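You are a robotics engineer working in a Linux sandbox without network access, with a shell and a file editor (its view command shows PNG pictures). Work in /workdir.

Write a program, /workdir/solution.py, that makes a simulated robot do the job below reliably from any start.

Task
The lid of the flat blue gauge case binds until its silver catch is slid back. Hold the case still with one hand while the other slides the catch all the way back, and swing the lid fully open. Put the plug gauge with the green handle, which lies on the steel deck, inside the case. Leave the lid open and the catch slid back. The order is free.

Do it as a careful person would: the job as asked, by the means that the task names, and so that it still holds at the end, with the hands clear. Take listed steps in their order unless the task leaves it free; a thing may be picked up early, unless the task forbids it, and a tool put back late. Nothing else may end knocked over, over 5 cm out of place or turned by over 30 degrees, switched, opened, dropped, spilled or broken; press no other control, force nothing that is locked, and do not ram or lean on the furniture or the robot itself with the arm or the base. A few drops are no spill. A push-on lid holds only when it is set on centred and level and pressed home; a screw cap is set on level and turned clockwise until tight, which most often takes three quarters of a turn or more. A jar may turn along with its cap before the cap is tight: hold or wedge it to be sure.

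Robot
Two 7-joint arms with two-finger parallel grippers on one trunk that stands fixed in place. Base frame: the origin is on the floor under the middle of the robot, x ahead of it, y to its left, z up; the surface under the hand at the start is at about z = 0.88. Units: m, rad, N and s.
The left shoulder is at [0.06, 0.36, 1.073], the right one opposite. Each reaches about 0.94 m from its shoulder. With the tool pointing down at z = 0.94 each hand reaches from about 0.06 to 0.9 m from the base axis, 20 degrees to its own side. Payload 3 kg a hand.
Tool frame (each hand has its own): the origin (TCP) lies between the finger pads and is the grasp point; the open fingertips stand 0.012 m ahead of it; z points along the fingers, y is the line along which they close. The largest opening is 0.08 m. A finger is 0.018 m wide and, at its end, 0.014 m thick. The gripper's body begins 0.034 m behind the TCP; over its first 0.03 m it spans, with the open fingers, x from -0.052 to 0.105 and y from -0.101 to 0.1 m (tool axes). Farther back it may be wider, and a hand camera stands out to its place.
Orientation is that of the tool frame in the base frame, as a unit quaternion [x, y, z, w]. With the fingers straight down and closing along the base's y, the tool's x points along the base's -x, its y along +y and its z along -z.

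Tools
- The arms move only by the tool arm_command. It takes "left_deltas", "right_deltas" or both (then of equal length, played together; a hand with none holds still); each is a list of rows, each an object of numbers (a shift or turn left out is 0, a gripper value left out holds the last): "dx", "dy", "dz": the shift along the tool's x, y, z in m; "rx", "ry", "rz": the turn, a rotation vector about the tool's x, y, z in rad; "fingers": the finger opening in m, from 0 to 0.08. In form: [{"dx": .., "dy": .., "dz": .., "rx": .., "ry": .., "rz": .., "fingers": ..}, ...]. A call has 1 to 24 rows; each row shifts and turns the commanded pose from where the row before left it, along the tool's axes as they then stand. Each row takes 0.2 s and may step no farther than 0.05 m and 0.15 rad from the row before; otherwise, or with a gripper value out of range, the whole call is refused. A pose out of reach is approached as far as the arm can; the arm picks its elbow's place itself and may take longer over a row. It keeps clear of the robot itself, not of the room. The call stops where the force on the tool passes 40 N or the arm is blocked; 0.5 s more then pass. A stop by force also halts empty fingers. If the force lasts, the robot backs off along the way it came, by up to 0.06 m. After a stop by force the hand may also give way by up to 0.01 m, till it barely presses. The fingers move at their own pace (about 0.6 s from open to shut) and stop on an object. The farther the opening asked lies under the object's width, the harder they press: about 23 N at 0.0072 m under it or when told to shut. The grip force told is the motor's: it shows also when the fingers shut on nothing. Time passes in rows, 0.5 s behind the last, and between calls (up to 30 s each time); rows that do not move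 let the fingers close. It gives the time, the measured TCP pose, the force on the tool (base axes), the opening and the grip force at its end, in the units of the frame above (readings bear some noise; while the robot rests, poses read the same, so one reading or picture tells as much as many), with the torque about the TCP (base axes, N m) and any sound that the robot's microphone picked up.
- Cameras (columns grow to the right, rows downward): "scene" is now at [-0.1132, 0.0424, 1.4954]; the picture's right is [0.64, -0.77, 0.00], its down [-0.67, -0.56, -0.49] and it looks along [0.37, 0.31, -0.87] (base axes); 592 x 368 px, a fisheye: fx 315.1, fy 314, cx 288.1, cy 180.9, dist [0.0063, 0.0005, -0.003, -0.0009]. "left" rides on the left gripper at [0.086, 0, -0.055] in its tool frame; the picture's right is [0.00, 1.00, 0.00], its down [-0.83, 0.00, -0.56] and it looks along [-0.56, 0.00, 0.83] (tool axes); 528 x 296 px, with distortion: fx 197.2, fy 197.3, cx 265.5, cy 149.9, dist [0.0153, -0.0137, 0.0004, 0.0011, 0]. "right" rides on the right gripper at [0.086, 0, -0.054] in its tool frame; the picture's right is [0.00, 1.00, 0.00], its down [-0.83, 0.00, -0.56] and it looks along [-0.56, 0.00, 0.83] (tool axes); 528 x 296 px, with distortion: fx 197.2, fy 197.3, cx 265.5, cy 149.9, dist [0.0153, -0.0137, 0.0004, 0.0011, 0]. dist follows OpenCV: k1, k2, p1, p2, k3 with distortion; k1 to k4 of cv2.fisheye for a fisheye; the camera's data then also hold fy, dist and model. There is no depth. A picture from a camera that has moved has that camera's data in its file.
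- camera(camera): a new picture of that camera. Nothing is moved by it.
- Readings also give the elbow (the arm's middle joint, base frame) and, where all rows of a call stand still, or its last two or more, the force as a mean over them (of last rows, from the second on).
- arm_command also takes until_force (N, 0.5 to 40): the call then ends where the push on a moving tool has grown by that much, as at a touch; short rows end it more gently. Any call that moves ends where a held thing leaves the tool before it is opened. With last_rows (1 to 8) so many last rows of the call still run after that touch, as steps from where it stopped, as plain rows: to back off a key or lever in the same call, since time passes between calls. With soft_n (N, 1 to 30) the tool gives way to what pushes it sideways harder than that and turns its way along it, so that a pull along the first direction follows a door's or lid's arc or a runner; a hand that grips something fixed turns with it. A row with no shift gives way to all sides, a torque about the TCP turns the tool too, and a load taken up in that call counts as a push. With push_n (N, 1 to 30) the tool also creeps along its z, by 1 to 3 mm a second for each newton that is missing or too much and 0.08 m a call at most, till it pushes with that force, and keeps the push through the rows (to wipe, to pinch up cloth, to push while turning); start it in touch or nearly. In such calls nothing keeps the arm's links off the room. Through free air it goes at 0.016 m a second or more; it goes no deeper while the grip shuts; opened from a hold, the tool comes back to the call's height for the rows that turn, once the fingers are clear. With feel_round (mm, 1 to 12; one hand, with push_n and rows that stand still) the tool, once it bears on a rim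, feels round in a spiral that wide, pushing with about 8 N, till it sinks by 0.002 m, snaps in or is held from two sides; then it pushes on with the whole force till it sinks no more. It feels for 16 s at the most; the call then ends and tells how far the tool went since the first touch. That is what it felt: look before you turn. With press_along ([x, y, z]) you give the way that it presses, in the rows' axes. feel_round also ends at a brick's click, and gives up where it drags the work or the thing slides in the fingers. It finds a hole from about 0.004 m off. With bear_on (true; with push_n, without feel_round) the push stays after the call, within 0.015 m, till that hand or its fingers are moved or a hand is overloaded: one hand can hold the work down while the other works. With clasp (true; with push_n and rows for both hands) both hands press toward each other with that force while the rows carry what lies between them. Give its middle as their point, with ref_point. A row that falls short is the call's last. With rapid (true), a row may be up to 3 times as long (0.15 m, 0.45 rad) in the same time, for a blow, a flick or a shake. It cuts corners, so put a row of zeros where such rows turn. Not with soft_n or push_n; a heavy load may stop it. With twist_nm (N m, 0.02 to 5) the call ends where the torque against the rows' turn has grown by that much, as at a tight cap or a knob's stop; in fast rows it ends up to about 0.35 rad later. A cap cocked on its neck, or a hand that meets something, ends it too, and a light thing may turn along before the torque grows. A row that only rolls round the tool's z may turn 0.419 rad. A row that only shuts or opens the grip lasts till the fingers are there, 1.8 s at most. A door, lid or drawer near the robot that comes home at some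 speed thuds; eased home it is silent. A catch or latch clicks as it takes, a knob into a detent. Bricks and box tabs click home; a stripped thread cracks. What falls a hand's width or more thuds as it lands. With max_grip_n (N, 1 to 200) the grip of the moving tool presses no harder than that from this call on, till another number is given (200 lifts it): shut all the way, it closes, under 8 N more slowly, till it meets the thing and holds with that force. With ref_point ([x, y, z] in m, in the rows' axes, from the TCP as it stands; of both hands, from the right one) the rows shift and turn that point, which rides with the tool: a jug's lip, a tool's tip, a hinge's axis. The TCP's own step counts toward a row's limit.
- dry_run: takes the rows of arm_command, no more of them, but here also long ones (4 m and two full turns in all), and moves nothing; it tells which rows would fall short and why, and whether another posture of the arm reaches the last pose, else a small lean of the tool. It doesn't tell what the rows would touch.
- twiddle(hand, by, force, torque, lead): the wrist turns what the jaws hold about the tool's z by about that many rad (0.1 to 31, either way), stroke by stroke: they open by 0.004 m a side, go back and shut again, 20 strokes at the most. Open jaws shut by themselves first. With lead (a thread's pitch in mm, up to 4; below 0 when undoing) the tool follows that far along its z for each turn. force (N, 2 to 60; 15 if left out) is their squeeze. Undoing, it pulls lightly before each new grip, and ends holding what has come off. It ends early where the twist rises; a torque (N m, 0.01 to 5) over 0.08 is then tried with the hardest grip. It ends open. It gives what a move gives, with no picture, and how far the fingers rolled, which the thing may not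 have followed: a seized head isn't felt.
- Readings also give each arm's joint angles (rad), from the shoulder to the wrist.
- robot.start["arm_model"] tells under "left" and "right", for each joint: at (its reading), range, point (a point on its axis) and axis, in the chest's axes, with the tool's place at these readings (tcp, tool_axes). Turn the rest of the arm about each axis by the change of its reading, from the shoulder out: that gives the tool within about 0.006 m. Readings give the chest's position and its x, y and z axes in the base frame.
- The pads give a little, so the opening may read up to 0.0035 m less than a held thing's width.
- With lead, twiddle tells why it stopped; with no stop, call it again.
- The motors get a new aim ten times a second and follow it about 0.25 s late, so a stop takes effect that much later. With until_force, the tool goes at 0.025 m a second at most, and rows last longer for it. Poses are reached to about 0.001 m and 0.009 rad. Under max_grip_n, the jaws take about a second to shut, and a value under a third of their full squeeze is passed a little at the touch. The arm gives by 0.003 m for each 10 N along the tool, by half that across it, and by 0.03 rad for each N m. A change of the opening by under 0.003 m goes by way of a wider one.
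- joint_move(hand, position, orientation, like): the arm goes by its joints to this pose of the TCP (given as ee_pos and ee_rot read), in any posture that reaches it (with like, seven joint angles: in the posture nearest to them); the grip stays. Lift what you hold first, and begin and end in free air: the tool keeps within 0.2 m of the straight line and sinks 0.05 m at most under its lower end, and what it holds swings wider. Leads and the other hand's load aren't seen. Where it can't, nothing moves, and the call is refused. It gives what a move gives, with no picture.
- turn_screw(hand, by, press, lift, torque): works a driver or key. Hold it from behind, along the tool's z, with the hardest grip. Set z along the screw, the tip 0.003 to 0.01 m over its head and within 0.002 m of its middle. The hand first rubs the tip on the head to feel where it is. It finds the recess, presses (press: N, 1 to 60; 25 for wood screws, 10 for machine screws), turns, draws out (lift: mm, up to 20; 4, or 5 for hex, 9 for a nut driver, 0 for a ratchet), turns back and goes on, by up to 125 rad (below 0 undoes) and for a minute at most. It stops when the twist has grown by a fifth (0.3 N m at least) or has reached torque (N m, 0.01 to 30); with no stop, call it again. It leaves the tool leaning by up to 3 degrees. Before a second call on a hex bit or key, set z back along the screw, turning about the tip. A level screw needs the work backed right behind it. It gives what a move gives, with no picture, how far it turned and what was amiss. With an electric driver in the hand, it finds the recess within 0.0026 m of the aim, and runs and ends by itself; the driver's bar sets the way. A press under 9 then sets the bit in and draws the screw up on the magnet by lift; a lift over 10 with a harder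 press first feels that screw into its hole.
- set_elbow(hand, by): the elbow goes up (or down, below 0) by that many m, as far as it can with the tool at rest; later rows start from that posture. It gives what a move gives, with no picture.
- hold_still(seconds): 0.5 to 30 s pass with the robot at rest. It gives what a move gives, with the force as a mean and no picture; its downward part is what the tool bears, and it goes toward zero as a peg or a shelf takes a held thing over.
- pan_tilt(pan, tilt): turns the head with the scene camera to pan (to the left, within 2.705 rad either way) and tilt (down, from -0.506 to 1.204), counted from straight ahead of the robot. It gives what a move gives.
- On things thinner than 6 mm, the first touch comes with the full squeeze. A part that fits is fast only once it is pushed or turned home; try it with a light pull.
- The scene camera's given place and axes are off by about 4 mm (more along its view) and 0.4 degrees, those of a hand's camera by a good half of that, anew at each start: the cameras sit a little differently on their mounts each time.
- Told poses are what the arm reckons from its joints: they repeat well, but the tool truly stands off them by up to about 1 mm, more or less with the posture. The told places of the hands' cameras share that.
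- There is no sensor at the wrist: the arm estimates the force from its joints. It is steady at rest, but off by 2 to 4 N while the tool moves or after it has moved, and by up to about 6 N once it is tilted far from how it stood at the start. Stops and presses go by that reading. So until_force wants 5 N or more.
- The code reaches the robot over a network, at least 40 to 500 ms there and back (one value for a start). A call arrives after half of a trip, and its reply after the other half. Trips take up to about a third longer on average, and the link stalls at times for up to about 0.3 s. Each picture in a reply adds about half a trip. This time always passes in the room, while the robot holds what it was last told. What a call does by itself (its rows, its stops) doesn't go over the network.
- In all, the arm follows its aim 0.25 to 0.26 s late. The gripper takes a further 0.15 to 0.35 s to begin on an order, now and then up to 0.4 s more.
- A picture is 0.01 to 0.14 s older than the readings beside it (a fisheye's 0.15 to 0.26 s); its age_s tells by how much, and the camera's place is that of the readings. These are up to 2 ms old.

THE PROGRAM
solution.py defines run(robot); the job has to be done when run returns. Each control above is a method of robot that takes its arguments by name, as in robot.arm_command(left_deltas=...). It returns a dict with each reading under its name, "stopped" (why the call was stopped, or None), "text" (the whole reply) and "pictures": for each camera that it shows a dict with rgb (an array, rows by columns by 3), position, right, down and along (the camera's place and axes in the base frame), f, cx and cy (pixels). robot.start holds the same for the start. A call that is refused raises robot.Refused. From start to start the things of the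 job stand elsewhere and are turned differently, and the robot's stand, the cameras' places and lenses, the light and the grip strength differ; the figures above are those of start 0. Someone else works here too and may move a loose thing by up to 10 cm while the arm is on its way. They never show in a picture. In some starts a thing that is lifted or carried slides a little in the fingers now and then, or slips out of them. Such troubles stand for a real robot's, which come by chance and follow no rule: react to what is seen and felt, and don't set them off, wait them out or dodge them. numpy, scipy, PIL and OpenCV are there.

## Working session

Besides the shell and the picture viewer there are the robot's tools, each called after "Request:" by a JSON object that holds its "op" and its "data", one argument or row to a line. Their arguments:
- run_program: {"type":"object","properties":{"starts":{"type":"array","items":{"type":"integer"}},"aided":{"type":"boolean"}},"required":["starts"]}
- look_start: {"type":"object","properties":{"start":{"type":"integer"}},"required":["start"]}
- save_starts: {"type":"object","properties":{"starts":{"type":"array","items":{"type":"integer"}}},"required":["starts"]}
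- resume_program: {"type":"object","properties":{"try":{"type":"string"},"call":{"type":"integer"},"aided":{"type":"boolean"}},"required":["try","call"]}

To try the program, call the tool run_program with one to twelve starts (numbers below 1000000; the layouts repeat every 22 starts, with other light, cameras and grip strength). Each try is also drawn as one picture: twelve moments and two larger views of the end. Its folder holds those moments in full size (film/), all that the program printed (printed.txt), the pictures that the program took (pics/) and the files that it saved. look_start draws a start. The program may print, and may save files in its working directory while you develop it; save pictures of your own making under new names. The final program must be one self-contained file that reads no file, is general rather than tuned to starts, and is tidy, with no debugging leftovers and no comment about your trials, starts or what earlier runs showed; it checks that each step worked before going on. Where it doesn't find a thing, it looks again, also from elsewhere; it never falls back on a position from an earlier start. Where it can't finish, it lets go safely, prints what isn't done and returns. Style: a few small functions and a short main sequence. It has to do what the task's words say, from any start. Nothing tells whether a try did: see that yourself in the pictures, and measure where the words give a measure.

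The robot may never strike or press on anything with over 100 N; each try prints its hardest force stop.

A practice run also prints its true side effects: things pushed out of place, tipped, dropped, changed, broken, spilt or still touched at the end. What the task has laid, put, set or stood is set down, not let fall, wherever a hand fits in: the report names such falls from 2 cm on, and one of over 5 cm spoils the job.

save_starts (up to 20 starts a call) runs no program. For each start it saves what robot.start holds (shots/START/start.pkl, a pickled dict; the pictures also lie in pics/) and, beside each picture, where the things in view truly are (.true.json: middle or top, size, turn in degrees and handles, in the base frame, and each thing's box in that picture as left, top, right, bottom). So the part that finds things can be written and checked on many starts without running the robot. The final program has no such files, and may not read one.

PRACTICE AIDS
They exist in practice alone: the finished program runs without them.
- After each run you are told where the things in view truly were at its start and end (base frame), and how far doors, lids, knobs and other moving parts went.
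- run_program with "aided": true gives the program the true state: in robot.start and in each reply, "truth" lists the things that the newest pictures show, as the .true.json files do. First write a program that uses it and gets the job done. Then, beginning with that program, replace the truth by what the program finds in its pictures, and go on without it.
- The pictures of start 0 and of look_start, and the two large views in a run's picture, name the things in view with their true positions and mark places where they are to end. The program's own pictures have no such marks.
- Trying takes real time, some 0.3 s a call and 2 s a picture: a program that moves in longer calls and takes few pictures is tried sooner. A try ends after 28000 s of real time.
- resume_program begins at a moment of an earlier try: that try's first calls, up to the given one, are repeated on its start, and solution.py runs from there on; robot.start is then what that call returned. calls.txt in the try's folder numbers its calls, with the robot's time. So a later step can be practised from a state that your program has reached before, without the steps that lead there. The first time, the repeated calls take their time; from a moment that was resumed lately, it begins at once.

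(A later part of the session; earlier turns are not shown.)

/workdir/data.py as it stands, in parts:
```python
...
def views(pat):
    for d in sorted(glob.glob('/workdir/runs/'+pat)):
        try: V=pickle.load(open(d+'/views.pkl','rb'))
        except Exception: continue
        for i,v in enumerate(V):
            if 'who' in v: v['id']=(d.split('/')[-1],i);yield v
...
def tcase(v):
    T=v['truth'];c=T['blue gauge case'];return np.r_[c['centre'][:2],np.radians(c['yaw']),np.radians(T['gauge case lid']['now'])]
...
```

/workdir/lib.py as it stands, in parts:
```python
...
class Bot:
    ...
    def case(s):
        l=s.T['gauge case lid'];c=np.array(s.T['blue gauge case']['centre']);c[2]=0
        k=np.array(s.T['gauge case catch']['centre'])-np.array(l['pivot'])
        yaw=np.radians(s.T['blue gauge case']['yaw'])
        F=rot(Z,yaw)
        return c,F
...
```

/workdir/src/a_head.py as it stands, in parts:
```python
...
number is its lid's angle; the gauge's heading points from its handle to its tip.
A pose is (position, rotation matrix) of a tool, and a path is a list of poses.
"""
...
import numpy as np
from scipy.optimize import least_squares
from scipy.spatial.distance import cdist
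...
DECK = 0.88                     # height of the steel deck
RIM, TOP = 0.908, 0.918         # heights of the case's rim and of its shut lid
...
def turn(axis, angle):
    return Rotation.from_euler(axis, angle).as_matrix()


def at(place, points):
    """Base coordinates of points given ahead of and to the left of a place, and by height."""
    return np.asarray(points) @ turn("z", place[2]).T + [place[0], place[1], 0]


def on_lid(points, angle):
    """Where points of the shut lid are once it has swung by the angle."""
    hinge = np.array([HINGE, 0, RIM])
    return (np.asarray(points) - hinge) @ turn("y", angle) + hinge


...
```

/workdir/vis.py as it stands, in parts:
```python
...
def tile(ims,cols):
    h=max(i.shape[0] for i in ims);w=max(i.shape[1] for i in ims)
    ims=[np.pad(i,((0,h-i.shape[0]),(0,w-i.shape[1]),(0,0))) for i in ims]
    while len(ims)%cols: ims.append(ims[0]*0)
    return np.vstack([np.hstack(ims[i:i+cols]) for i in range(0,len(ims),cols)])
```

```bash
cd /workdir && cat runs/018_start9/log.txt | cut -c1-230 | tail -30; cat shots/0/pics/000_scene.true.json | head -c 2500
```

```text
46 76.1 joint r open_lid/park/begin [0.3395, -0.5503, 1.22] F [0.1, -1.1, 2.0] w 0.0702 0.0 q [-0.6, -0.7, -0.0, 2.3, -0.0, 1.5, -0.1] 
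47 77.4 pan_t r survey [0.3398, -0.5501, 1.2199] F [-0.4, -0.7, 2.0] w 0.0702 0.0 q [-0.6, -0.7, -0.0, 2.3, -0.0, 1.5, -0.1] 
48 PIC 14 scene survey case [0.464, -0.195, 0.894] 114.0 0 catch 0.022 lid 104.6 green [0.424, 0.15, 0.887] 166.0 0
49 79.9 arm_c l stow_gauge/grip [0.3399, 0.5501, 1.2198] F [-0.8, 1.8, -0.2] w 0.03 0.0 q [-0.6, -0.7, -0.0, 2.3, -0.0, 1.5, -0.1] 
50 82.8 joint l stow_gauge/begin [0.4237, 0.1494, 1.1002] F [-0.6, 2.0, -1.3] w 0.03 0.0 q [0.5, -0.4, 0.0, 2.4, 0.0, 1.1, -1.3] 
51 PIC 15 left stow_gauge/see_gauge/look case [0.464, -0.195, 0.894] 114.0 0 catch 0.022 lid 104.6 green [0.424, 0.15, 0.887] 166.0 0 red [0.452, -0.17, 0.89] 114.0
52 85.0 arm_c l stow_gauge/move/follow [0.4239, 0.1495, 0.9401] F [0.3, 0.2, -0.5] w 0.03 0.0 q [0.5, -0.2, 0.0, 2.6, 0.0, 0.7, -1.3] 
53 PIC 16 left stow_gauge/see_gauge/look case [0.464, -0.195, 0.894] 114.0 0 catch 0.022 lid 104.6 green [0.424, 0.15, 0.887] 166.0 0 red [0.452, -0.17, 0.89] 114.0
54 86.6 arm_c l stow_gauge/move/follow [0.4243, 0.1506, 0.9178] F [-0.9, 0.7, 0.2] w 0.03 0.2 q [0.5, -0.1, 0.0, 2.7, 0.0, 0.6, -1.3] 
55 89.0 arm_c l stow_gauge/ease/move/follow [0.4242, 0.1497, 0.8935] F [-0.5, 1.0, 0.6] w 0.03 0.2 q [0.5, -0.0, 0.0, 2.7, -0.0, 0.5, -1.3] 
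56 90.6 arm_c l stow_gauge/grip [0.4241, 0.1498, 0.8935] F [-0.3, 0.8, 0.5] w 0.0123 27.5 q [0.5, -0.0, 0.0, 2.7, -0.0, 0.5, -1.3] 
57 91.7 arm_c l stow_gauge/move/follow [0.4241, 0.1503, 0.9301] F [-2.1, 0.8, -1.5] w 0.0123 27.1 q [0.5, -0.1, 0.0, 2.7, 0.0, 0.6, -1.3] 
58 PIC 17 left stow_gauge/look case [0.464, -0.195, 0.894] 114.0 0 catch 0.022 lid 104.6 green [0.424, 0.15, 0.925] 166.0 2 red [0.452, -0.17, 0.89] 114.0
59 95.8 arm_c l stow_gauge/move/follow [0.4285, -0.1704, 1.0688] F [0.3, -1.5, -0.7] w 0.0 20.9 q [0.7, 0.3, 0.3, 1.7, -0.1, 1.2, 0.2] STOP stopped in row 14 (left hand): the held thing left the tool; the commanded pose is now the
stow_gauge: the left hand did not get to where it was sent
60 99.0 joint l survey/park/begin [0.34, 0.5502, 1.22] F [-0.2, 0.8, -0.8] w 0.0 21.2 q [-0.6, -0.7, -0.0, 2.3, -0.0, 1.5, -0.1]  heard: thud
61 100.4 pan_t r survey [0.34, -0.5501, 1.2202] F [0.1, -0.3, 1.3] w 0.0702 0.1 q [-0.6, -0.7, -0.0, 2.3, -0.0, 1.5, -0.1] 
62 PIC 18 scene survey case [0.464, -0.195, 0.894] 114.0 0 catch 0.022 lid 104.6 green [0.386, -0.165, 0.006] -97.0 30
63 102.8 arm_c l stow_gauge/grip [0.34, 0.5502, 1.22] F [-0.4, 0.9, -0.7] w 0.03 0.1 q [-0.6, -0.7, -0.0, 2.3, -0.0, 1.5, -0.1] 
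64 106.7 joint l stow_gauge/begin [0.3855, -0.1652, 1.1003] F [-0.5, 2.7, -1.0] w 0.03 0.0 q [1.0, 0.2, 0.1, 1.7, -0.0, 1.2, -2.2] 
65 PIC 19 left stow_gauge/see_gauge/look case [0.464, -0.195, 0.894] 114.0 0 catch 0.022 lid 104.6 red [0.452, -0.17, 0.89] 114.0
66 109.0 arm_c l stow_gauge/move/follow [0.3875, -0.1645, 0.94] F [-0.5, 0.6, -0.2] w 0.03 0.1 q [1.0, 0.4, 0.0, 1.9, -0.0, 0.8, -2.2] 
67 PIC 20 left stow_gauge/see_gauge/look case [0.464, -0.195, 0.894] 114.0 0 catch 0.022 lid 104.6 red [0.452, -0.17, 0.89] 114.0
68 110.6 arm_c l stow_gauge/move/follow [0.3857, -0.1652, 0.9198] F [-2.2, 2.2, 4.8] w 0.03 0.1 q [1.0, 0.4, 0.0, 2.0, -0.0, 0.8, -2.2] 
69 112.0 arm_c l stow_gauge/ease/move/follow [0.3864, -0.1647, 0.9198] F [-0.8, 2.0, 1.1] w 0.03 0.0 q [1.0, 0.4, 0.0, 2.0, -0.0, 0.8, -2.2] STOP stopped in row 3 (left hand): the force on the tool changed by as much as was asked;
stow_gauge: the left hand did not get to where it was sent
70 113.4 arm_c l survey/park/begin/rise/follow [0.3842, -0.1661, 1.0299] F [-0.5, 1.2, -0.7] w 0.03 0.1 q [1.0, 0.2, 0.1, 1.9, -0.0, 1.0, -2.2] 
71 117.3 joint l survey/park/begin [0.3399, 0.5505, 1.2198] F [-0.4, 0.4, -1.4] w 0.03 0.1 q [-0.6, -0.7, -0.0, 2.3, -0.0, 1.5, -0.1] 
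72 118.6 pan_t r survey [0.3401, -0.55, 1.2202] F [-1.2, 0.1, 1.5] w 0.0702 0.0 q [-0.6, -0.7, -0.0, 2.3, -0.0, 1.5, -0.1] 
73 PIC 21 scene survey case [0.464, -0.196, 0.894] 114.0 0 catch 0.022 lid 104.7
{"time_s": 0.0, "things": [{"name": "blue gauge case", "centre": [0.465, 0.109, 0.894], "size": [0.13, 0.164, 0.028], "yaw": -106.0, "tilt": 0, "foot_top_z": [0.88, 0.908], "box": [374, 123, 449, 164]}, {"name": "gauge case catch", "centre": [0.446, 0.042, 0.905], "handles": [[0.446, 0.042, 0.923]], "moves": "slides", "axis": [-0.96, 0.27, 0.0], "now": 0.0, "shut_open": [0.0, 0.022], "box": [427, 139, 437, 152]}, {"name": "gauge case lid", "centre": [0.465, 0.107, 0.913], "handles": [[0.468, 0.078, 0.928]], "moves": "turns", "axis": [-0.96, 0.27, 0.0], "pivot": [0.482, 0.171, 0.908], "now": -0.0, "shut_open": [0.0, 105.0], "box": [374, 95, 450, 158]}, {"name": "green plug gauge", "centre": [0.534, 0.398, 0.887], "size": [0.013, 0.08, 0.015], "yaw": 35.0, "tilt": 0, "foot_top_z": [0.88, 0.895], "box": [323, 65, 349, 72]}, {"name": "belt emergency stop", "centre": [0.455, 0.69, 0.961], "handles": [[0.455, 0.69, 0.967]], "moves": "slides", "axis": [0.0, 0.0, -1.0], "now": 0.0, "shut_open": [0.0, 0.008], "box": [239, 19, 251, 32]}, {"name": "belt speed dial", "centre": [0.545, 0.69, 0.946], "handles": [[0.545, 0.69, 0.949]], "moves": "turns", "axis": [0.0, 0.0, -1.0], "pivot": [0.545, 0.69, 0.93], "now": 0.0, "shut_open": [-90.0, 90.0], "box": [260, 12, 269, 21]}, {"name": "empty graphite tray", "centre": [0.768, -0.17, 0.883], "size": [0.17, 0.245, 0.006], "yaw": -180.0, "tilt": 0, "foot_top_z": [0.88, 0.886], "box": [481, 90, 552, 163]}, {"name": "right lane switch", "centre": [0.545, 0.785, 0.943], "handles": [[0.545, 0.785, 0.948]], "moves": "turns", "axis": [0.0, 0.0,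 -1.0], "pivot": [0.545, 0.785, 0.93], "now": 0.0, "shut_open": [-45.0, 45.0], "box": [241, 5, 248, 13]}]}
```

```bash
cd /workdir && python - <<'E'
import pickle,cv2
from vis import tile
P=pickle.load(open('runs/018_start3/views.pkl','rb'))
ims=[]
for i in [0,1,2,3,4,5,6,7,8,9,10,11]:
    im=P[i]['rgb'][:,:,::-1].copy();cv2.putText(im,str(i),(5,20),0,0.7,(0,255,255),2);ims.append(im)
cv2.imwrite('pics/v.png',tile(ims,3))
ims=[]
for i in range(12,24):
    im=P[i]['rgb'][:,:,::-1].copy();cv2.putText(im,str(i),(5,20),0,0.7,(0,255,255),2);ims.append(im)
cv2.imwrite('pics/v2.png',tile(ims,3))
E
```

```text
(no output)
```

View /workdir/pics/v.png

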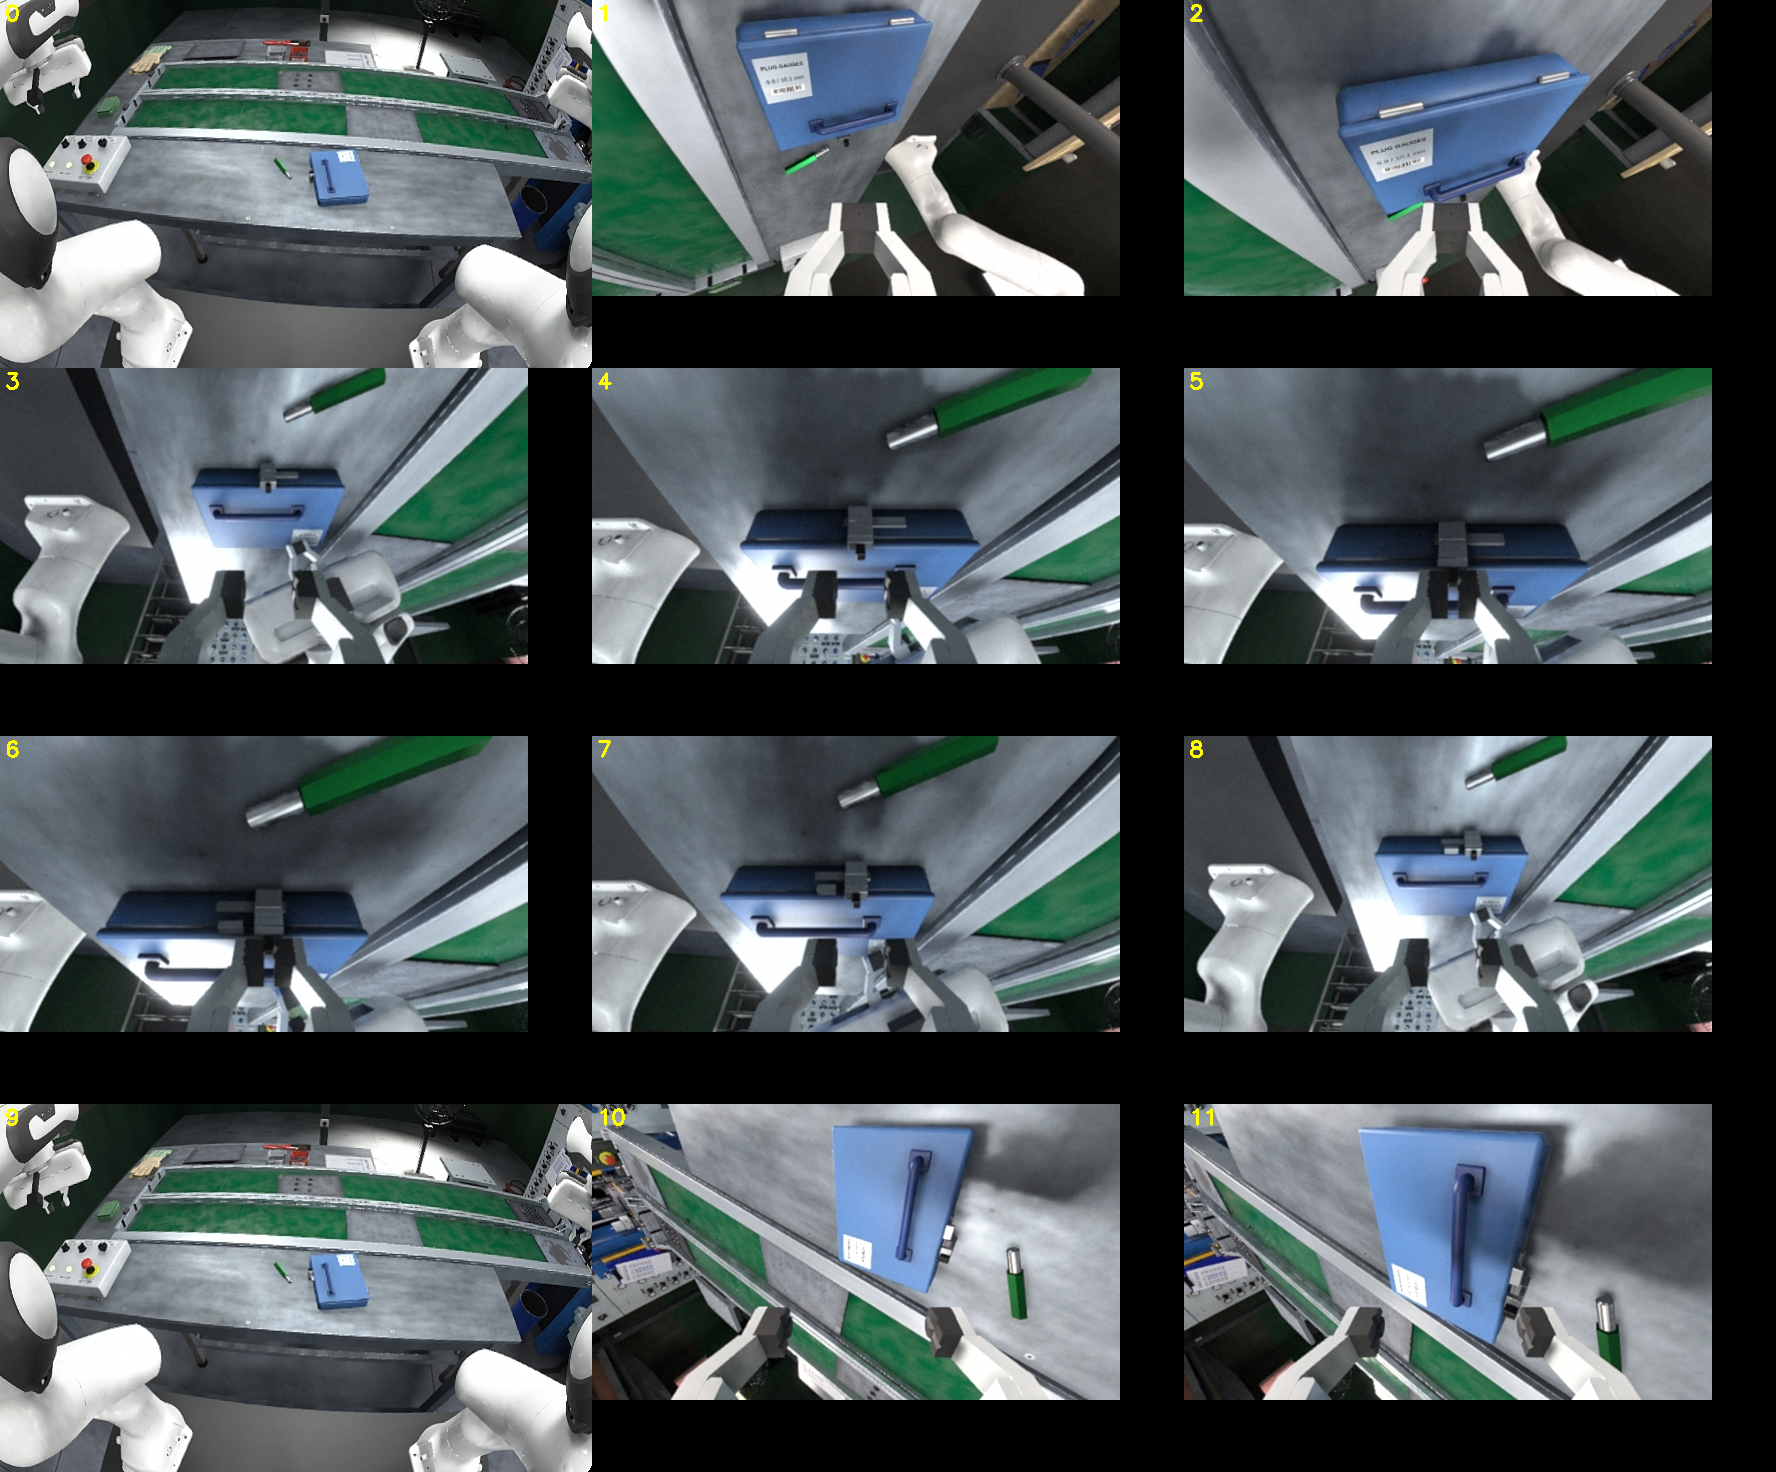

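View /workdir/pics/v2.png

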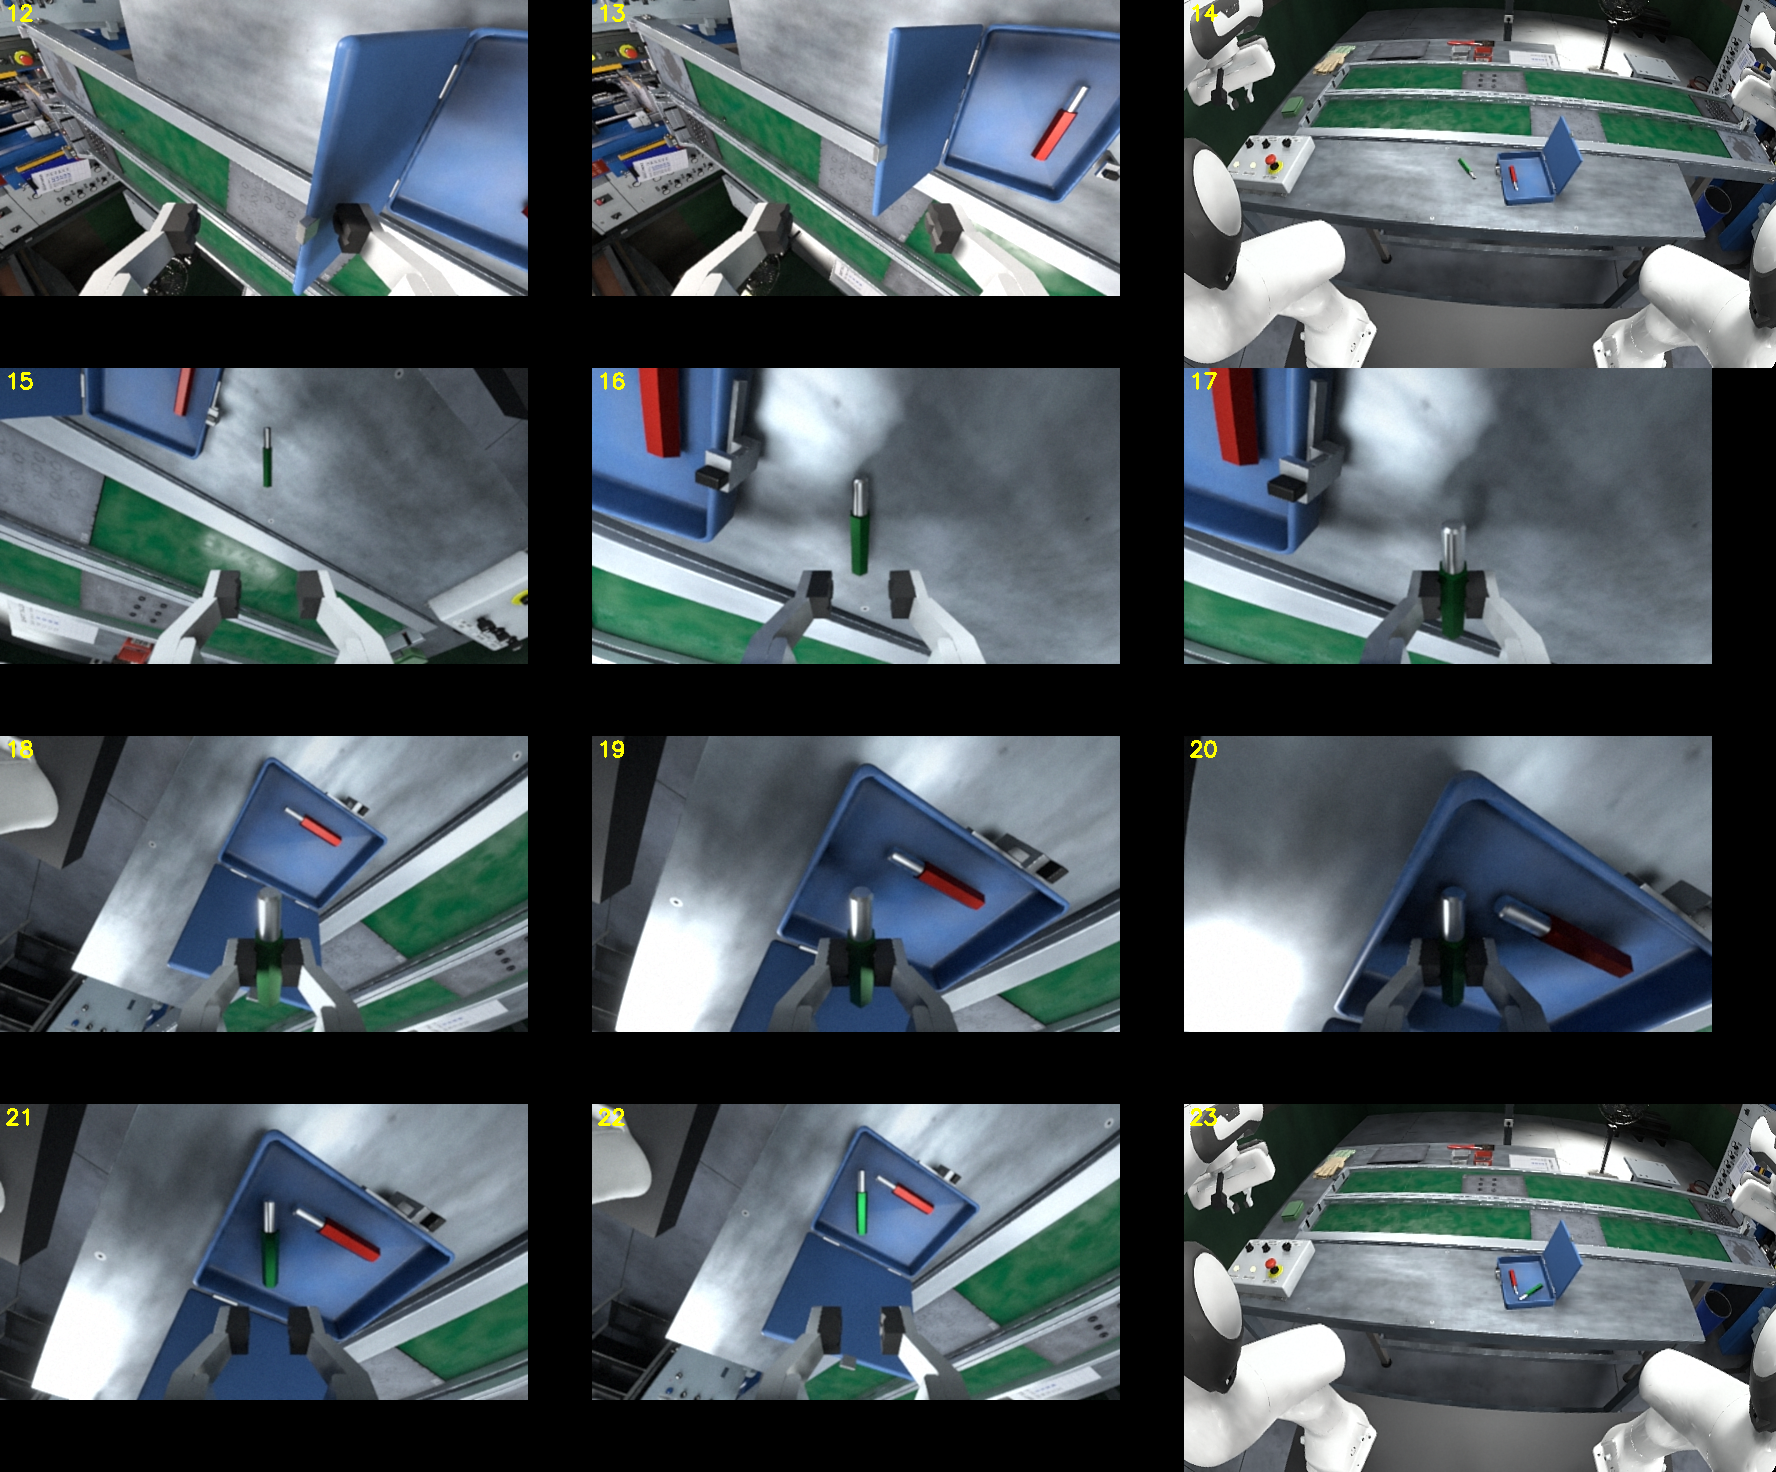

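```bash
cd /workdir && grep -h "slide_catch" runs/018_start{3,12,9}/log.txt | cut -c1-200 | sed 's/q \[.*\]//' | head -90; cat guard.py | head -80
```

```text
5 8.4 arm_c r slide_catch/grip [0.3401, -0.5503, 1.2202] F [-0.1, 0.7, -0.6] w 0.0 18.3  
6 11.3 joint r slide_catch/begin [0.5114, -0.0956, 1.0504] F [0.3, -1.9, -0.8] w 0.0 18.1  
7 PIC 1 right slide_catch/see_case/look case [0.46, -0.063, 0.894] 101.0 0 catch 0.0 lid -0.0 green [0.484, 0.082, 0.887] 125.0 0
8 12.7 arm_c r slide_catch/move/follow [0.5114, -0.0963, 0.9696] F [-0.4, -0.9, -1.6] w 0.0 17.4  
9 PIC 2 right slide_catch/see_case/look case [0.46, -0.063, 0.894] 101.0 0 catch 0.0 lid -0.0 green [0.484, 0.082, 0.887] 125.0 0
10 13.8 arm_c r slide_catch/move/follow [0.5123, -0.0961, 0.9511] F [0.8, -1.0, 0.0] w 0.0 18.5  
11 15.4 arm_c r slide_catch/ease/move/follow [0.5113, -0.0965, 0.9396] F [0.2, -0.5, -0.4] w 0.0 18.0  
12 17.2 arm_c r slide_catch [0.5116, -0.0966, 0.9306] F [-5.2, -1.2, 17.6] w 0.0 18.1  
13 18.9 arm_c l slide_catch/grip [0.3402, 0.5497, 1.2202] F [1.3, -0.1, -1.7] w 0.025 0.0  
14 22.4 joint l slide_catch/begin [0.4401, 0.0403, 1.039] F [1.8, 1.3, -0.7] w 0.025 0.0  
15 PIC 3 left slide_catch/see_case/look case [0.461, -0.063, 0.894] 101.0 0 catch 0.0 lid -0.0 green [0.484, 0.082, 0.887] 125.0 0
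16 23.8 arm_c l slide_catch/move/follow [0.4459, 0.0138, 0.9531] F [2.6, 0.0, 0.5] w 0.025 0.2  
17 PIC 4 left slide_catch/see_case/look case [0.461, -0.063, 0.894] 101.0 0 catch 0.0 lid -0.0 green [0.484, 0.082, 0.887] 125.0 0 red [0.455, -0.036, 0.89] 101.0
18 26.0 arm_c l slide_catch/ease/move/follow [0.4473, 0.0081, 0.9346] F [2.8, 1.9, -0.4] w 0.025 0.1  
19 27.4 arm_c l slide_catch/grip [0.4471, 0.0081, 0.9348] F [2.8, 1.9, -0.7] w 0.005 23.0  
20 PIC 5 left slide_catch/see_case/look case [0.461, -0.063, 0.894] 101.0 0 catch 0.0 lid -0.0 green [0.484, 0.082, 0.887] 125.0 0 red [0.456, -0.036, 0.89] 101.0
21 30.6 arm_c l slide_catch/move/follow [0.4692, 0.0127, 0.9346] F [-4.9, 0.9, 1.3] w 0.005 23.2  
22 PIC 6 left slide_catch/see_case/look case [0.461, -0.063, 0.894] 101.0 0 catch 0.022 lid -0.0 green [0.484, 0.082, 0.887] 125.0 0
23 32.6 arm_c l slide_catch/grip [0.469, 0.0128, 0.9348] F [0.4, 0.1, -2.1] w 0.025 0.1  
24 33.4 arm_c l slide_catch/move/follow [0.4699, 0.0243, 0.9706] F [0.3, 0.0, -2.3] w 0.025 0.1  
25 PIC 7 left slide_catch/see_case/look case [0.461, -0.063, 0.894] 101.0 0 catch 0.0219 lid -0.0 green [0.484, 0.082, 0.887] 125.0 0
26 34.7 arm_c l slide_catch/move/follow [0.4413, 0.0403, 1.0396] F [2.1, 0.4, -1.7] w 0.025 0.1  
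27 PIC 8 left slide_catch/see_case/look case [0.461, -0.063, 0.894] 101.0 0 catch 0.0219 lid -0.0 green [0.484, 0.082, 0.887] 125.0 0
28 37.7 joint l slide_catch/park/begin [0.3396, 0.5505, 1.2206] F [1.8, 0.5, -0.5] w 0.025 0.0  
29 38.9 arm_c r slide_catch/park/begin/rise/follow [0.5119, -0.0964, 1.0227] F [0.0, -1.1, -0.6] w 0.0 18.5  
30 41.7 joint r slide_catch/park/begin [0.3402, -0.5502, 1.2197] F [0.6, -0.3, -1.9] w 0.0 17.5  
5 10.0 arm_c r slide_catch/grip [0.3404, -0.5498, 1.2204] F [-2.6, 2.3, 0.0] w 0.0 33.0  
6 14.8 joint r slide_catch/begin [0.4348, -0.4417, 1.0496] F [-2.0, 1.4, 1.4] w 0.0 32.6  
7 PIC 1 right slide_catch/see_case/look case [0.436, -0.38, 0.894] 135.0 0 catch 0.0 lid -0.0 green [0.39, -0.002, 0.887] -77.0 0
8 16.2 arm_c r slide_catch/move/follow [0.4336, -0.4405, 0.971] F [-3.9, 0.8, 0.5] w 0.0 32.4  
9 PIC 2 right slide_catch/see_case/look case [0.436, -0.38, 0.894] 135.0 0 catch 0.0 lid -0.0 green [0.39, -0.002, 0.887] -77.0 0
10 17.3 arm_c r slide_catch/move/follow [0.4353, -0.4419, 0.9519] F [-1.6, 1.4, 0.7] w 0.0 32.7  
11 19.0 arm_c r slide_catch/ease/move/follow [0.4344, -0.4419, 0.9381] F [-3.9, 1.0, 0.8] w 0.0 32.2  
12 20.9 arm_c r slide_catch [0.4346, -0.442, 0.9308] F [-6.5, 3.3, 16.5] w 0.0 32.6  
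13 22.6 arm_c l slide_catch/grip [0.3393, 0.5507, 1.2197] F [1.3, -1.0, 1.7] w 0.0248 0.2  
14 27.0 joint l slide_catch/begin [0.362, -0.3055, 1.0391] F [-0.3, -1.4, 1.0] w 0.0248 0.2  
15 PIC 3 left slide_catch/see_case/look case [0.437, -0.381, 0.894] 135.0 0 catch -0.0 lid -0.0 green [0.39, -0.002, 0.887] -77.0 0
16 28.6 arm_c l slide_catch/move/follow [0.3821, -0.3252, 0.954] F [0.5, -0.7, 1.0] w 0.0248 0.0  
17 PIC 4 left slide_catch/see_case/look case [0.437, -0.381, 0.894] 135.0 0 catch -0.0 lid -0.0 green [0.39, -0.002, 0.887] -77.0 0 red [0.417, -0.361, 0.89] 135.0
18 30.9 arm_c l slide_catch/ease/move/follow [0.3852, -0.3297, 0.9328] F [0.0, -1.4, 1.6] w 0.0248 0.1  
19 32.4 arm_c l slide_catch/grip [0.3852, -0.3295, 0.9335] F [-0.2, -1.2, 1.5] w 0.0048 42.0  
20 PIC 5 left slide_catch/see_case/look case [0.437, -0.381, 0.894] 135.0 0 catch 0.0004 lid -0.0 green [0.39, -0.002, 0.887] -77.0 0 red [0.417, -0.361, 0.89] 135.0
21 35.7 arm_c l slide_catch/move/follow [0.4018, -0.3138, 0.9334] F [-5.2, -2.8, 1.3] w 0.0048 41.4  
22 PIC 6 left slide_catch/see_case/look case [0.438, -0.381, 0.894] 135.0 0 catch 0.022 lid -0.0 green [0.39, -0.002, 0.887] -77.0 0 red [0.418, -0.361, 0.89] 135.0
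23 37.5 arm_c l slide_catch/grip [0.4036, -0.3135, 0.9337] F [-1.0, -2.2, 1.6] w 0.0248 0.1  
24 39.3 arm_c l slide_catch/move/follow [0.3933, -0.3052, 0.9714] F [0.2, -0.3, 0.6] w 0.0248 0.1  
25 PIC 7 left slide_catch/see_case/look case [0.438, -0.381, 0.894] 135.0 0 catch 0.022 lid -0.0 green [0.39, -0.002, 0.887] -77.0 0
26 40.7 arm_c l slide_catch/move/follow [0.3622, -0.3063, 1.0402] F [-0.4, -1.5, 0.0] w 0.0248 0.1  
27 PIC 8 left slide_catch/see_case/look case [0.438, -0.381, 0.894] 135.0 0 catch 0.022 lid -0.0 green [0.39, -0.002, 0.887] -77.0 0
28 44.6 joint l slide_catch/park/begin [0.3397, 0.5504, 1.2198] F [0.9, -0.2, 0.8] w 0.0248 0.1  
29 45.9 arm_c r slide_catch/park/begin/rise/follow [0.4343, -0.4419, 1.0224] F [-2.0, 0.1, -1.6] w 0.0 32.3  
30 50.8 joint r slide_catch/park/begin [0.3401, -0.5502, 1.22] F [-3.1, 2.0, 0.0] w 0.0 32.2  
5 9.0 arm_c r slide_catch/grip [0.3405, -0.5495, 1.22] F [-0.3, -0.1, 1.0] w 0.0 20.0  
6 12.8 joint r slide_catch/begin [0.4778, -0.2288, 1.0496] F [-0.3, 0.6, 3.4] w 0.0 19.7  
7 PIC 1 right slide_catch/see_case/look case [0.46, -0.189, 0.894] 114.0 0 catch 0.0 lid -0.0 green [0.424, 0.15, 0.887] 166.0 0
8 14.5 arm_c r slide_catch/move/follow [0.4789, -0.2302, 0.9709] F [-0.6, 0.9, 3.7] w 0.0 19.5  
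9 PIC 2 right slide_catch/see_case/look case [0.46, -0.189, 0.894] 114.0 0 catch 0.0 lid -0.0 green [0.424, 0.15, 0.887] 166.0 0
10 16.1 arm_c r slide_catch/move/follow [0.4773, -0.2299, 0.947] F [-1.7, 0.6, 3.3] w 0.0 20.0  
11 17.9 arm_c r slide_catch/ease/move/follow [0.4779, -0.229, 0.9353] F [-1.2, 0.1, 3.8] w 0.0 20.1  
12 20.0 arm_c r slide_catch [0.4781, -0.2288, 0.9314] F [-5.5, 0.7, 17.4] w 0.0 19.9  
13 21.8 arm_c l slide_catch/grip [0.3399, 0.5504, 1.2197] F [0.2, 0.6, -0.3] w 0.0246 0.0  
14 26.2 joint l slide_catch/begin [0.4166, -0.0929, 1.0391] F [-0.9, 3.4, -2.5] w 0.0246 0.1  
15 PIC 3 left slide_catch/see_case/look case [0.46, -0.189, 0.894] 114.0 0 catch 0.0 lid -0.0 green [0.424, 0.15, 0.887] 166.0 0
16 28.1 arm_c l slide_catch/move/follow [0.4281, -0.1172, 0.9534] F [-1.1, 1.4, -1.3] w 0.0246 0.1  
17 PIC 4 left slide_catch/see_case/look case [0.46, -0.189, 0.894] 114.0 0 catch 0.0 lid -0.0 green [0.424, 0.15, 0.887] 166.0 0
18 30.8 arm_c l slide_catch/ease/move/follow [0.4307, -0.1231, 0.9341] F [-2.3, 2.7, -0.7] w 0.0246 0.1  
19 32.5 arm_c l slide_catch/grip [0.4307, -0.1229, 0.9343] F [-0.7, 3.1, -2.1] w 0.0048 27.5  
20 PIC 5 left slide_catch/see_case/look case [0.46, -0.189, 0.894] 114.0 0 catch 0.0 lid -0.0 green [0.424, 0.15, 0.887] 166.0 0
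21 36.2 arm_c l slide_catch/move/follow [0.4509, -0.1137, 0.9343] F [-4.2, 1.5, -2.3] w 0.0048 27.3  
22 PIC 6 left slide_catch/see_case/look case [0.461, -0.189, 0.894] 114.0 0 catch 0.022 lid -0.0 green [0.424, 0.15, 0.887] 166.0 0 red [0.449, -0.164, 0.89] 114.0
23 38.5 arm_c l slide_catch/grip [0.4521, -0.1136, 0.9341] F [-2.0, 2.3, -1.7] w 0.0249 0.0  
24 39.7 arm_c l slide_catch/move/follow [0.4463, -0.1023, 0.9716] F [-1.8, 1.8, -1.9] w 0.0249 0.1  
25 PIC 7 left slide_catch/see_case/look case [0.461, -0.189, 0.894] 114.0 0 catch 0.022 lid -0.0 green [0.424, 0.15, 0.887] 166.0 0
26 41.4 arm_c l slide_catch/move/follow [0.4179, -0.0928, 1.0397] F [-1.3, 1.3, -0.5] w 0.0249 0.1  
27 PIC 8 left slide_catch/see_case/look case [0.461, -0.189, 0.894] 114.0 0 catch 0.022 lid -0.0 green [0.424, 0.15, 0.887] 166.0 0
28 46.1 joint l slide_catch/park/begin [0.3398, 0.5504, 1.2194] F [0.6, 0.8, -0.8] w 0.0249 0.1  
29 47.5 arm_c r slide_catch/park/begin/rise/follow [0.4778, -0.2289, 1.0236] F [-2.1, 0.7, 1.8] w 0.0 20.1  
30 51.3 joint r slide_catch/park/begin [0.3397, -0.5498, 1.2203] F [0.0, 0.8, 1.4] w 0.0 19.8  
import pickle,types
exec(open('src/a_head.py').read());exec(open('src/b_arm.py').read());exec(open('src/d_job.py').read())
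np.set_printoptions(precision=3,suppress=True,linewidth=170)
st=pickle.load(open('shots/20/start.pkl','rb'));rob=types.SimpleNamespace(start=st)
L,R=Arm(rob,'left'),Arm(rob,'right')
def spheres(arm,q):
    tcp,rot,J,P=arm.kinematics(q);side=-J[3:,5]*arm.sign
    S=[(np.linspace(P[3],P[4],8),0.06,'fore'),(np.linspace(P[4]+0.07*side,(P[3]+P[4])/2+0.07*side,5),0.055,'plate'),
       (tcp+np.outer(np.linspace(-0.13,-0.26,4),rot[:,2]),0.05,'l7'),(tcp-0.07*rot[:,2]+np.outer(np.linspace(-0.08,0.08,5),rot[:,1]),0.04,'hand')]
    return S
def room(a,qa,b,qb):
    return min((round(np.linalg.norm(A[:,None]-B,axis=2).min()-ra-rb,3),na,nb) for A,ra,na in spheres(a,qa) for B,rb,nb in spheres(b,qb))
if __name__=='__main__':
    case=np.array([0.444,-0.129,np.radians(178),0])
    ph=hold_path(case,0);qh=L.track(L.plan(ph)[1],ph)[-1];print(qh,L.kinematics(qh)[2][3:,5])
    for lean in (0.26,0.45):
      for z in (1.05,0.98,0.936):
        rot=aim(case[2],lean);p=raised(fingertips(at(case,[CATCH,0,TOP]),rot),z)
        e,q=R.plan([p]);print(lean,z,round(e,2),q,room(L,qh,R,q),R.kinematics(q)[2][3:,5])
    p=raised(fingertips(at(case,[CATCH,0,TOP]),aim(case[2],0.26)),1.05);d=np.array([-0.1,-0.15,0]);p=(p[0]+0.044*d/np.linalg.norm(d),p[1])
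    e,q=R.plan([p]);print(room(L,qh,R,q))
```

```bash
cd /workdir && cp src/c_vis.py src/c_vis0.txt && cat > src/c_vis.py <<'E'
# ---------------------------------------------------------------- seeing

def box(xs, ys, zs):
    return np.array(list(itertools.product(xs, ys, zs)))


BASE = box((-0.063, 0.063), (-0.081, 0.081), (DECK + 0.002, RIM))
LID = box((-0.0635, 0.0615), (-0.0805, 0.0805), (RIM, TOP - 0.001))
LABEL = box((-0.056, -0.013), (-0.076, -0.036), (TOP,))
HANDLE = box((-0.0275, 0.0275), (-0.005, 0.005), (0.002, 0.012))


def case_patches(case):
    """The case as convex patches: blue ones (1) and its white label (0)."""
    patches = [(at(case, BASE), 1), (at(case, on_lid(LID, case[3])), 1)]
    return patches + [(at(case, LABEL), 0)] * int(case[3] < 0.2)


class View:
    """A picture, balanced on its greys, with its camera's geometry."""

    def __init__(self, picture):
        self.picture, self.eye = picture, np.array(picture["position"])
        self.axes = np.array([picture[key] for key in ("right", "down", "along")])
        rgb = cv2.GaussianBlur(picture["rgb"].astype(np.float32), (0, 0), 0.7) + 8
        sample = rgb[::4, ::4].reshape(-1, 3)
        sample = np.log(sample[(sample.min(1) > 50) & (sample.max(1) < 255)])
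        sample, cast = sample - sample.mean(1, keepdims=True), np.zeros(3)
        for _ in range(4):
            off = np.linalg.norm(sample - cast, axis=1)
            cast = np.median(sample[off <= np.quantile(off, 0.4)], axis=0)
        red, green, blue = np.moveaxis(np.log(rgb) - cast.astype(np.float32), 2, 0)
        blue = np.where(rgb[..., 2] > 250, np.maximum(blue, 2 * green - red), blue)
        self.light = green
        self.blue = np.clip(np.minimum(blue - red, 2 * (blue - green)), 0, 0.5)
        self.green = np.clip(green - np.maximum(red, blue), 0, 0.5)
        self.red = np.clip(red - np.maximum(green, blue), 0, 1)

    def pixels(self, points):
        x, y, z = np.moveaxis((np.asarray(points) - self.eye) @ self.axes.T, -1, 0)
        k, radius = self.picture["dist"], np.hypot(x, y) + 1e-9
        angle = np.arctan2(radius, z)
        if self.picture["model"] == "fisheye":
            bent = angle * np.polyval([k[3], k[2], k[1], k[0], 1], angle ** 2)
        else:
            slope = np.tan(np.minimum(angle, 1.4))
            bent = slope * np.polyval([k[4], k[1], k[0], 1], np.minimum(slope ** 2, 2))
        return np.stack([self.picture["cx"] + self.picture["f"] * bent * x / radius,
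                         self.picture["cy"] + self.picture["fy"] * bent * y / radius], axis=-1)

    def sketch(self, patches):
        """How far each pixel is covered by the patches."""
        mask = np.zeros(self.light.shape, np.uint8)
        for corners, shade in patches:
            cv2.fillConvexPoly(mask, cv2.convexHull(np.int32(16 * self.pixels(corners))), 255 * shade, cv2.LINE_AA, 4)
        return mask.astype(np.float32) / 255

    def fit(self, colour, patches, guess, steps, blurs):
        """The numbers near a guess whose patches best match a colour's outline, and that match (up to 1)."""
        steps = np.diag(steps)[np.nonzero(steps)]
        for blur in blurs:
            contrast = colour - cv2.GaussianBlur(colour, (0, 0), blur)
            start = np.eye(len(steps) + 1, len(steps), -1)
            best = minimize(lambda move: -np.vdot(self.sketch(patches(guess + move @ steps)), contrast), start[0],
                            method="Nelder-Mead", options={"initial_simplex": start, "xatol": 0.03, "fatol": np.inf})
            guess, steps = guess + best.x @ steps, steps / 2
        mask = self.sketch(patches(guess))
        shape = mask - cv2.GaussianBlur(mask, (0, 0), blur)
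        near = np.abs(shape) > 0.02
        return guess, np.vdot(shape, contrast) / (np.linalg.norm(shape) * np.linalg.norm(contrast[near]) + 1e-6)
E
sed -i 's/from scipy.optimize import least_squares/from scipy.optimize import minimize/' src/a_head.py
cat > tv1.py <<'E'
from data import *
import time,sys
rng=np.random.default_rng(0)
res={}
for v in views('018*'):
    i=v['id'][1]
    if v['id'][0].endswith('start9') and i>17: continue
    if i not in eval(sys.argv[1]): continue
    t0=time.time()
    V=View(v);t=tcase(v);g=t+np.r_[rng.normal(0,0.006,2),rng.normal(0,0.05),0]
    sc=v['cam']=='scene'
    c,q=V.fit(V.blue,case_patches,g,[0.01,0.01,0.1,0.1*(t[3]>0.5)],(10,3) if sc else (20,5))
    e=np.r_[(c[:2]-t[:2])@turn('z',t[2])[:2,:2]*1000,np.degrees(c[2:]-t[2:])]
    res.setdefault(i,[]).append(np.r_[int(v['id'][0].split('start')[1]),e,q,time.time()-t0])
np.set_printoptions(precision=2)
for i,r in res.items():
    r=np.array(r);print('view',i,'mean',r[:,1:].mean(0),'sd',r[:,1:].std(0),'max',np.abs(r[:,1:5]).max(0),'minq',r[:,5].min().round(2))
    if len(sys.argv)>2: print(r)
E
python tv1.py "range(24)"
```

```text
view 0 mean [-2.55 -3.47  0.73  0.    0.73  0.15] sd [5.52 6.45 0.62 0.   0.06 0.03] max [11.55 17.56  2.17  0.  ] minq 0.6
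view 1 mean [-0.81  0.69  0.14  0.    0.74  0.14] sd [1.6  1.7  0.58 0.   0.06 0.04] max [3.8  3.76 1.07 0.  ] minq 0.63
view 2 mean [-0.51  0.7  -0.09  0.    0.61  0.15] sd [1.79 1.67 1.1  0.   0.11 0.05] max [3.78 3.56 2.8  0.  ] minq 0.36
view 3 mean [-1.21  1.19  0.07  0.    0.61  0.13] sd [1.9  1.48 0.44 0.   0.09 0.04] max [4.2  3.18 0.8  0.  ] minq 0.45
view 4 mean [-1.54  1.13 -0.05  0.    0.51  0.12] sd [2.16 2.16 0.41 0.   0.08 0.03] max [5.27 6.19 0.82 0.  ] minq 0.36
view 5 mean [-1.52  1.32 -0.12  0.    0.46  0.13] sd [2.54 2.57 0.47 0.   0.06 0.05] max [5.32 5.93 0.89 0.  ] minq 0.39
view 6 mean [-1.79  2.05  0.02  0.    0.45  0.12] sd [2.46 1.89 0.44 0.   0.05 0.04] max [5.64 5.51 1.08 0.  ] minq 0.38
view 7 mean [-1.59  0.42  0.19  0.    0.53  0.12] sd [2.15 1.45 0.47 0.   0.1  0.04] max [5.35 2.29 1.3  0.  ] minq 0.38
view 8 mean [-1.08  1.13 -0.11  0.    0.62  0.11] sd [2.21 1.36 0.55 0.   0.09 0.04] max [4.68 2.76 1.21 0.  ] minq 0.46
view 9 mean [-2.39 -3.6   0.61  0.    0.73  0.11] sd [5.31 6.38 0.52 0.   0.05 0.04] max [11.24 16.8   1.67  0.  ] minq 0.63
view 10 mean [-0.61  0.73  0.07  0.    0.77  0.1 ] sd [1.12 1.87 0.27 0.   0.04 0.05] max [1.82 3.82 0.76 0.  ] minq 0.66
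view 11 mean [-0.77  0.34  0.03  0.    0.63  0.11] sd [1.16 1.87 0.33 0.   0.09 0.05] max [2.2  3.46 0.84 0.  ] minq 0.39
view 12 mean [-2.41 -0.58 -0.24  3.5   0.58  0.14] sd [5.25 1.4  0.67 2.59 0.05 0.06] max [10.77  3.29  1.24  8.09] minq 0.49
view 13 mean [-0.35  0.56  0.09 -1.    0.76  0.12] sd [1.38 1.58 0.39 0.6  0.02 0.06] max [2.71 3.13 0.94 2.21] minq 0.72
view 14 mean [-4.58 -3.76  0.09 -3.11  0.77  0.12] sd [5.54 6.54 1.13 1.71 0.05 0.05] max [14.39 17.95  1.92  6.77] minq 0.68
view 15 mean [-4.51  1.31  1.29  1.16  0.55  0.1 ] sd [4.96 5.48 1.34 5.37 0.26 0.05] max [10.88 14.24  4.21 12.5 ] minq 0.0
view 16 mean [-7.64  3.66  0.71  3.75  0.22  0.09] sd [7.59 4.09 3.15 5.37 0.32 0.04] max [28.4   9.95  6.25 16.73] minq 0.0
view 17 mean [ 19.91 -14.35   6.56  -8.53   0.32   0.12] sd [72.71 49.78 20.82 28.8   0.37  0.06] max [260.45 178.22  75.16 103.75] minq 0.0
view 18 mean [-0.86  0.43  0.46  0.63  0.65  0.12] sd [3.2  2.26 0.94 1.98 0.07 0.06] max [8.95 4.49 3.14 3.95] minq 0.49
view 19 mean [-0.45  0.71  0.21  6.62  0.55  0.11] sd [2.99 3.02 0.37 4.42 0.19 0.04] max [ 7.75  7.8   0.74 13.62] minq 0.0
view 20 mean [-0.    0.06  0.44  4.37  0.59  0.14] sd [3.41 4.35 0.71 8.87 0.21 0.08] max [ 6.68 10.48  1.74 25.05] minq 0.0
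view 21 mean [ 2.03 -1.09  1.16  4.34  0.52  0.12] sd [ 2.57  3.57  1.43 12.21  0.26  0.07] max [ 6.66 10.22  4.32 29.13] minq 0.0
view 22 mean [-0.59 -0.62  0.24  2.84  0.69  0.11] sd [3.02 2.75 0.65 5.   0.07 0.03] max [6.92 6.62 1.36 9.63] minq 0.55
view 23 mean [-5.4  -3.38  0.26 -0.46  0.76  0.11] sd [5.72 7.03 1.13 7.37 0.06 0.03] max [14.34 18.15  1.76 18.72] minq 0.67
```

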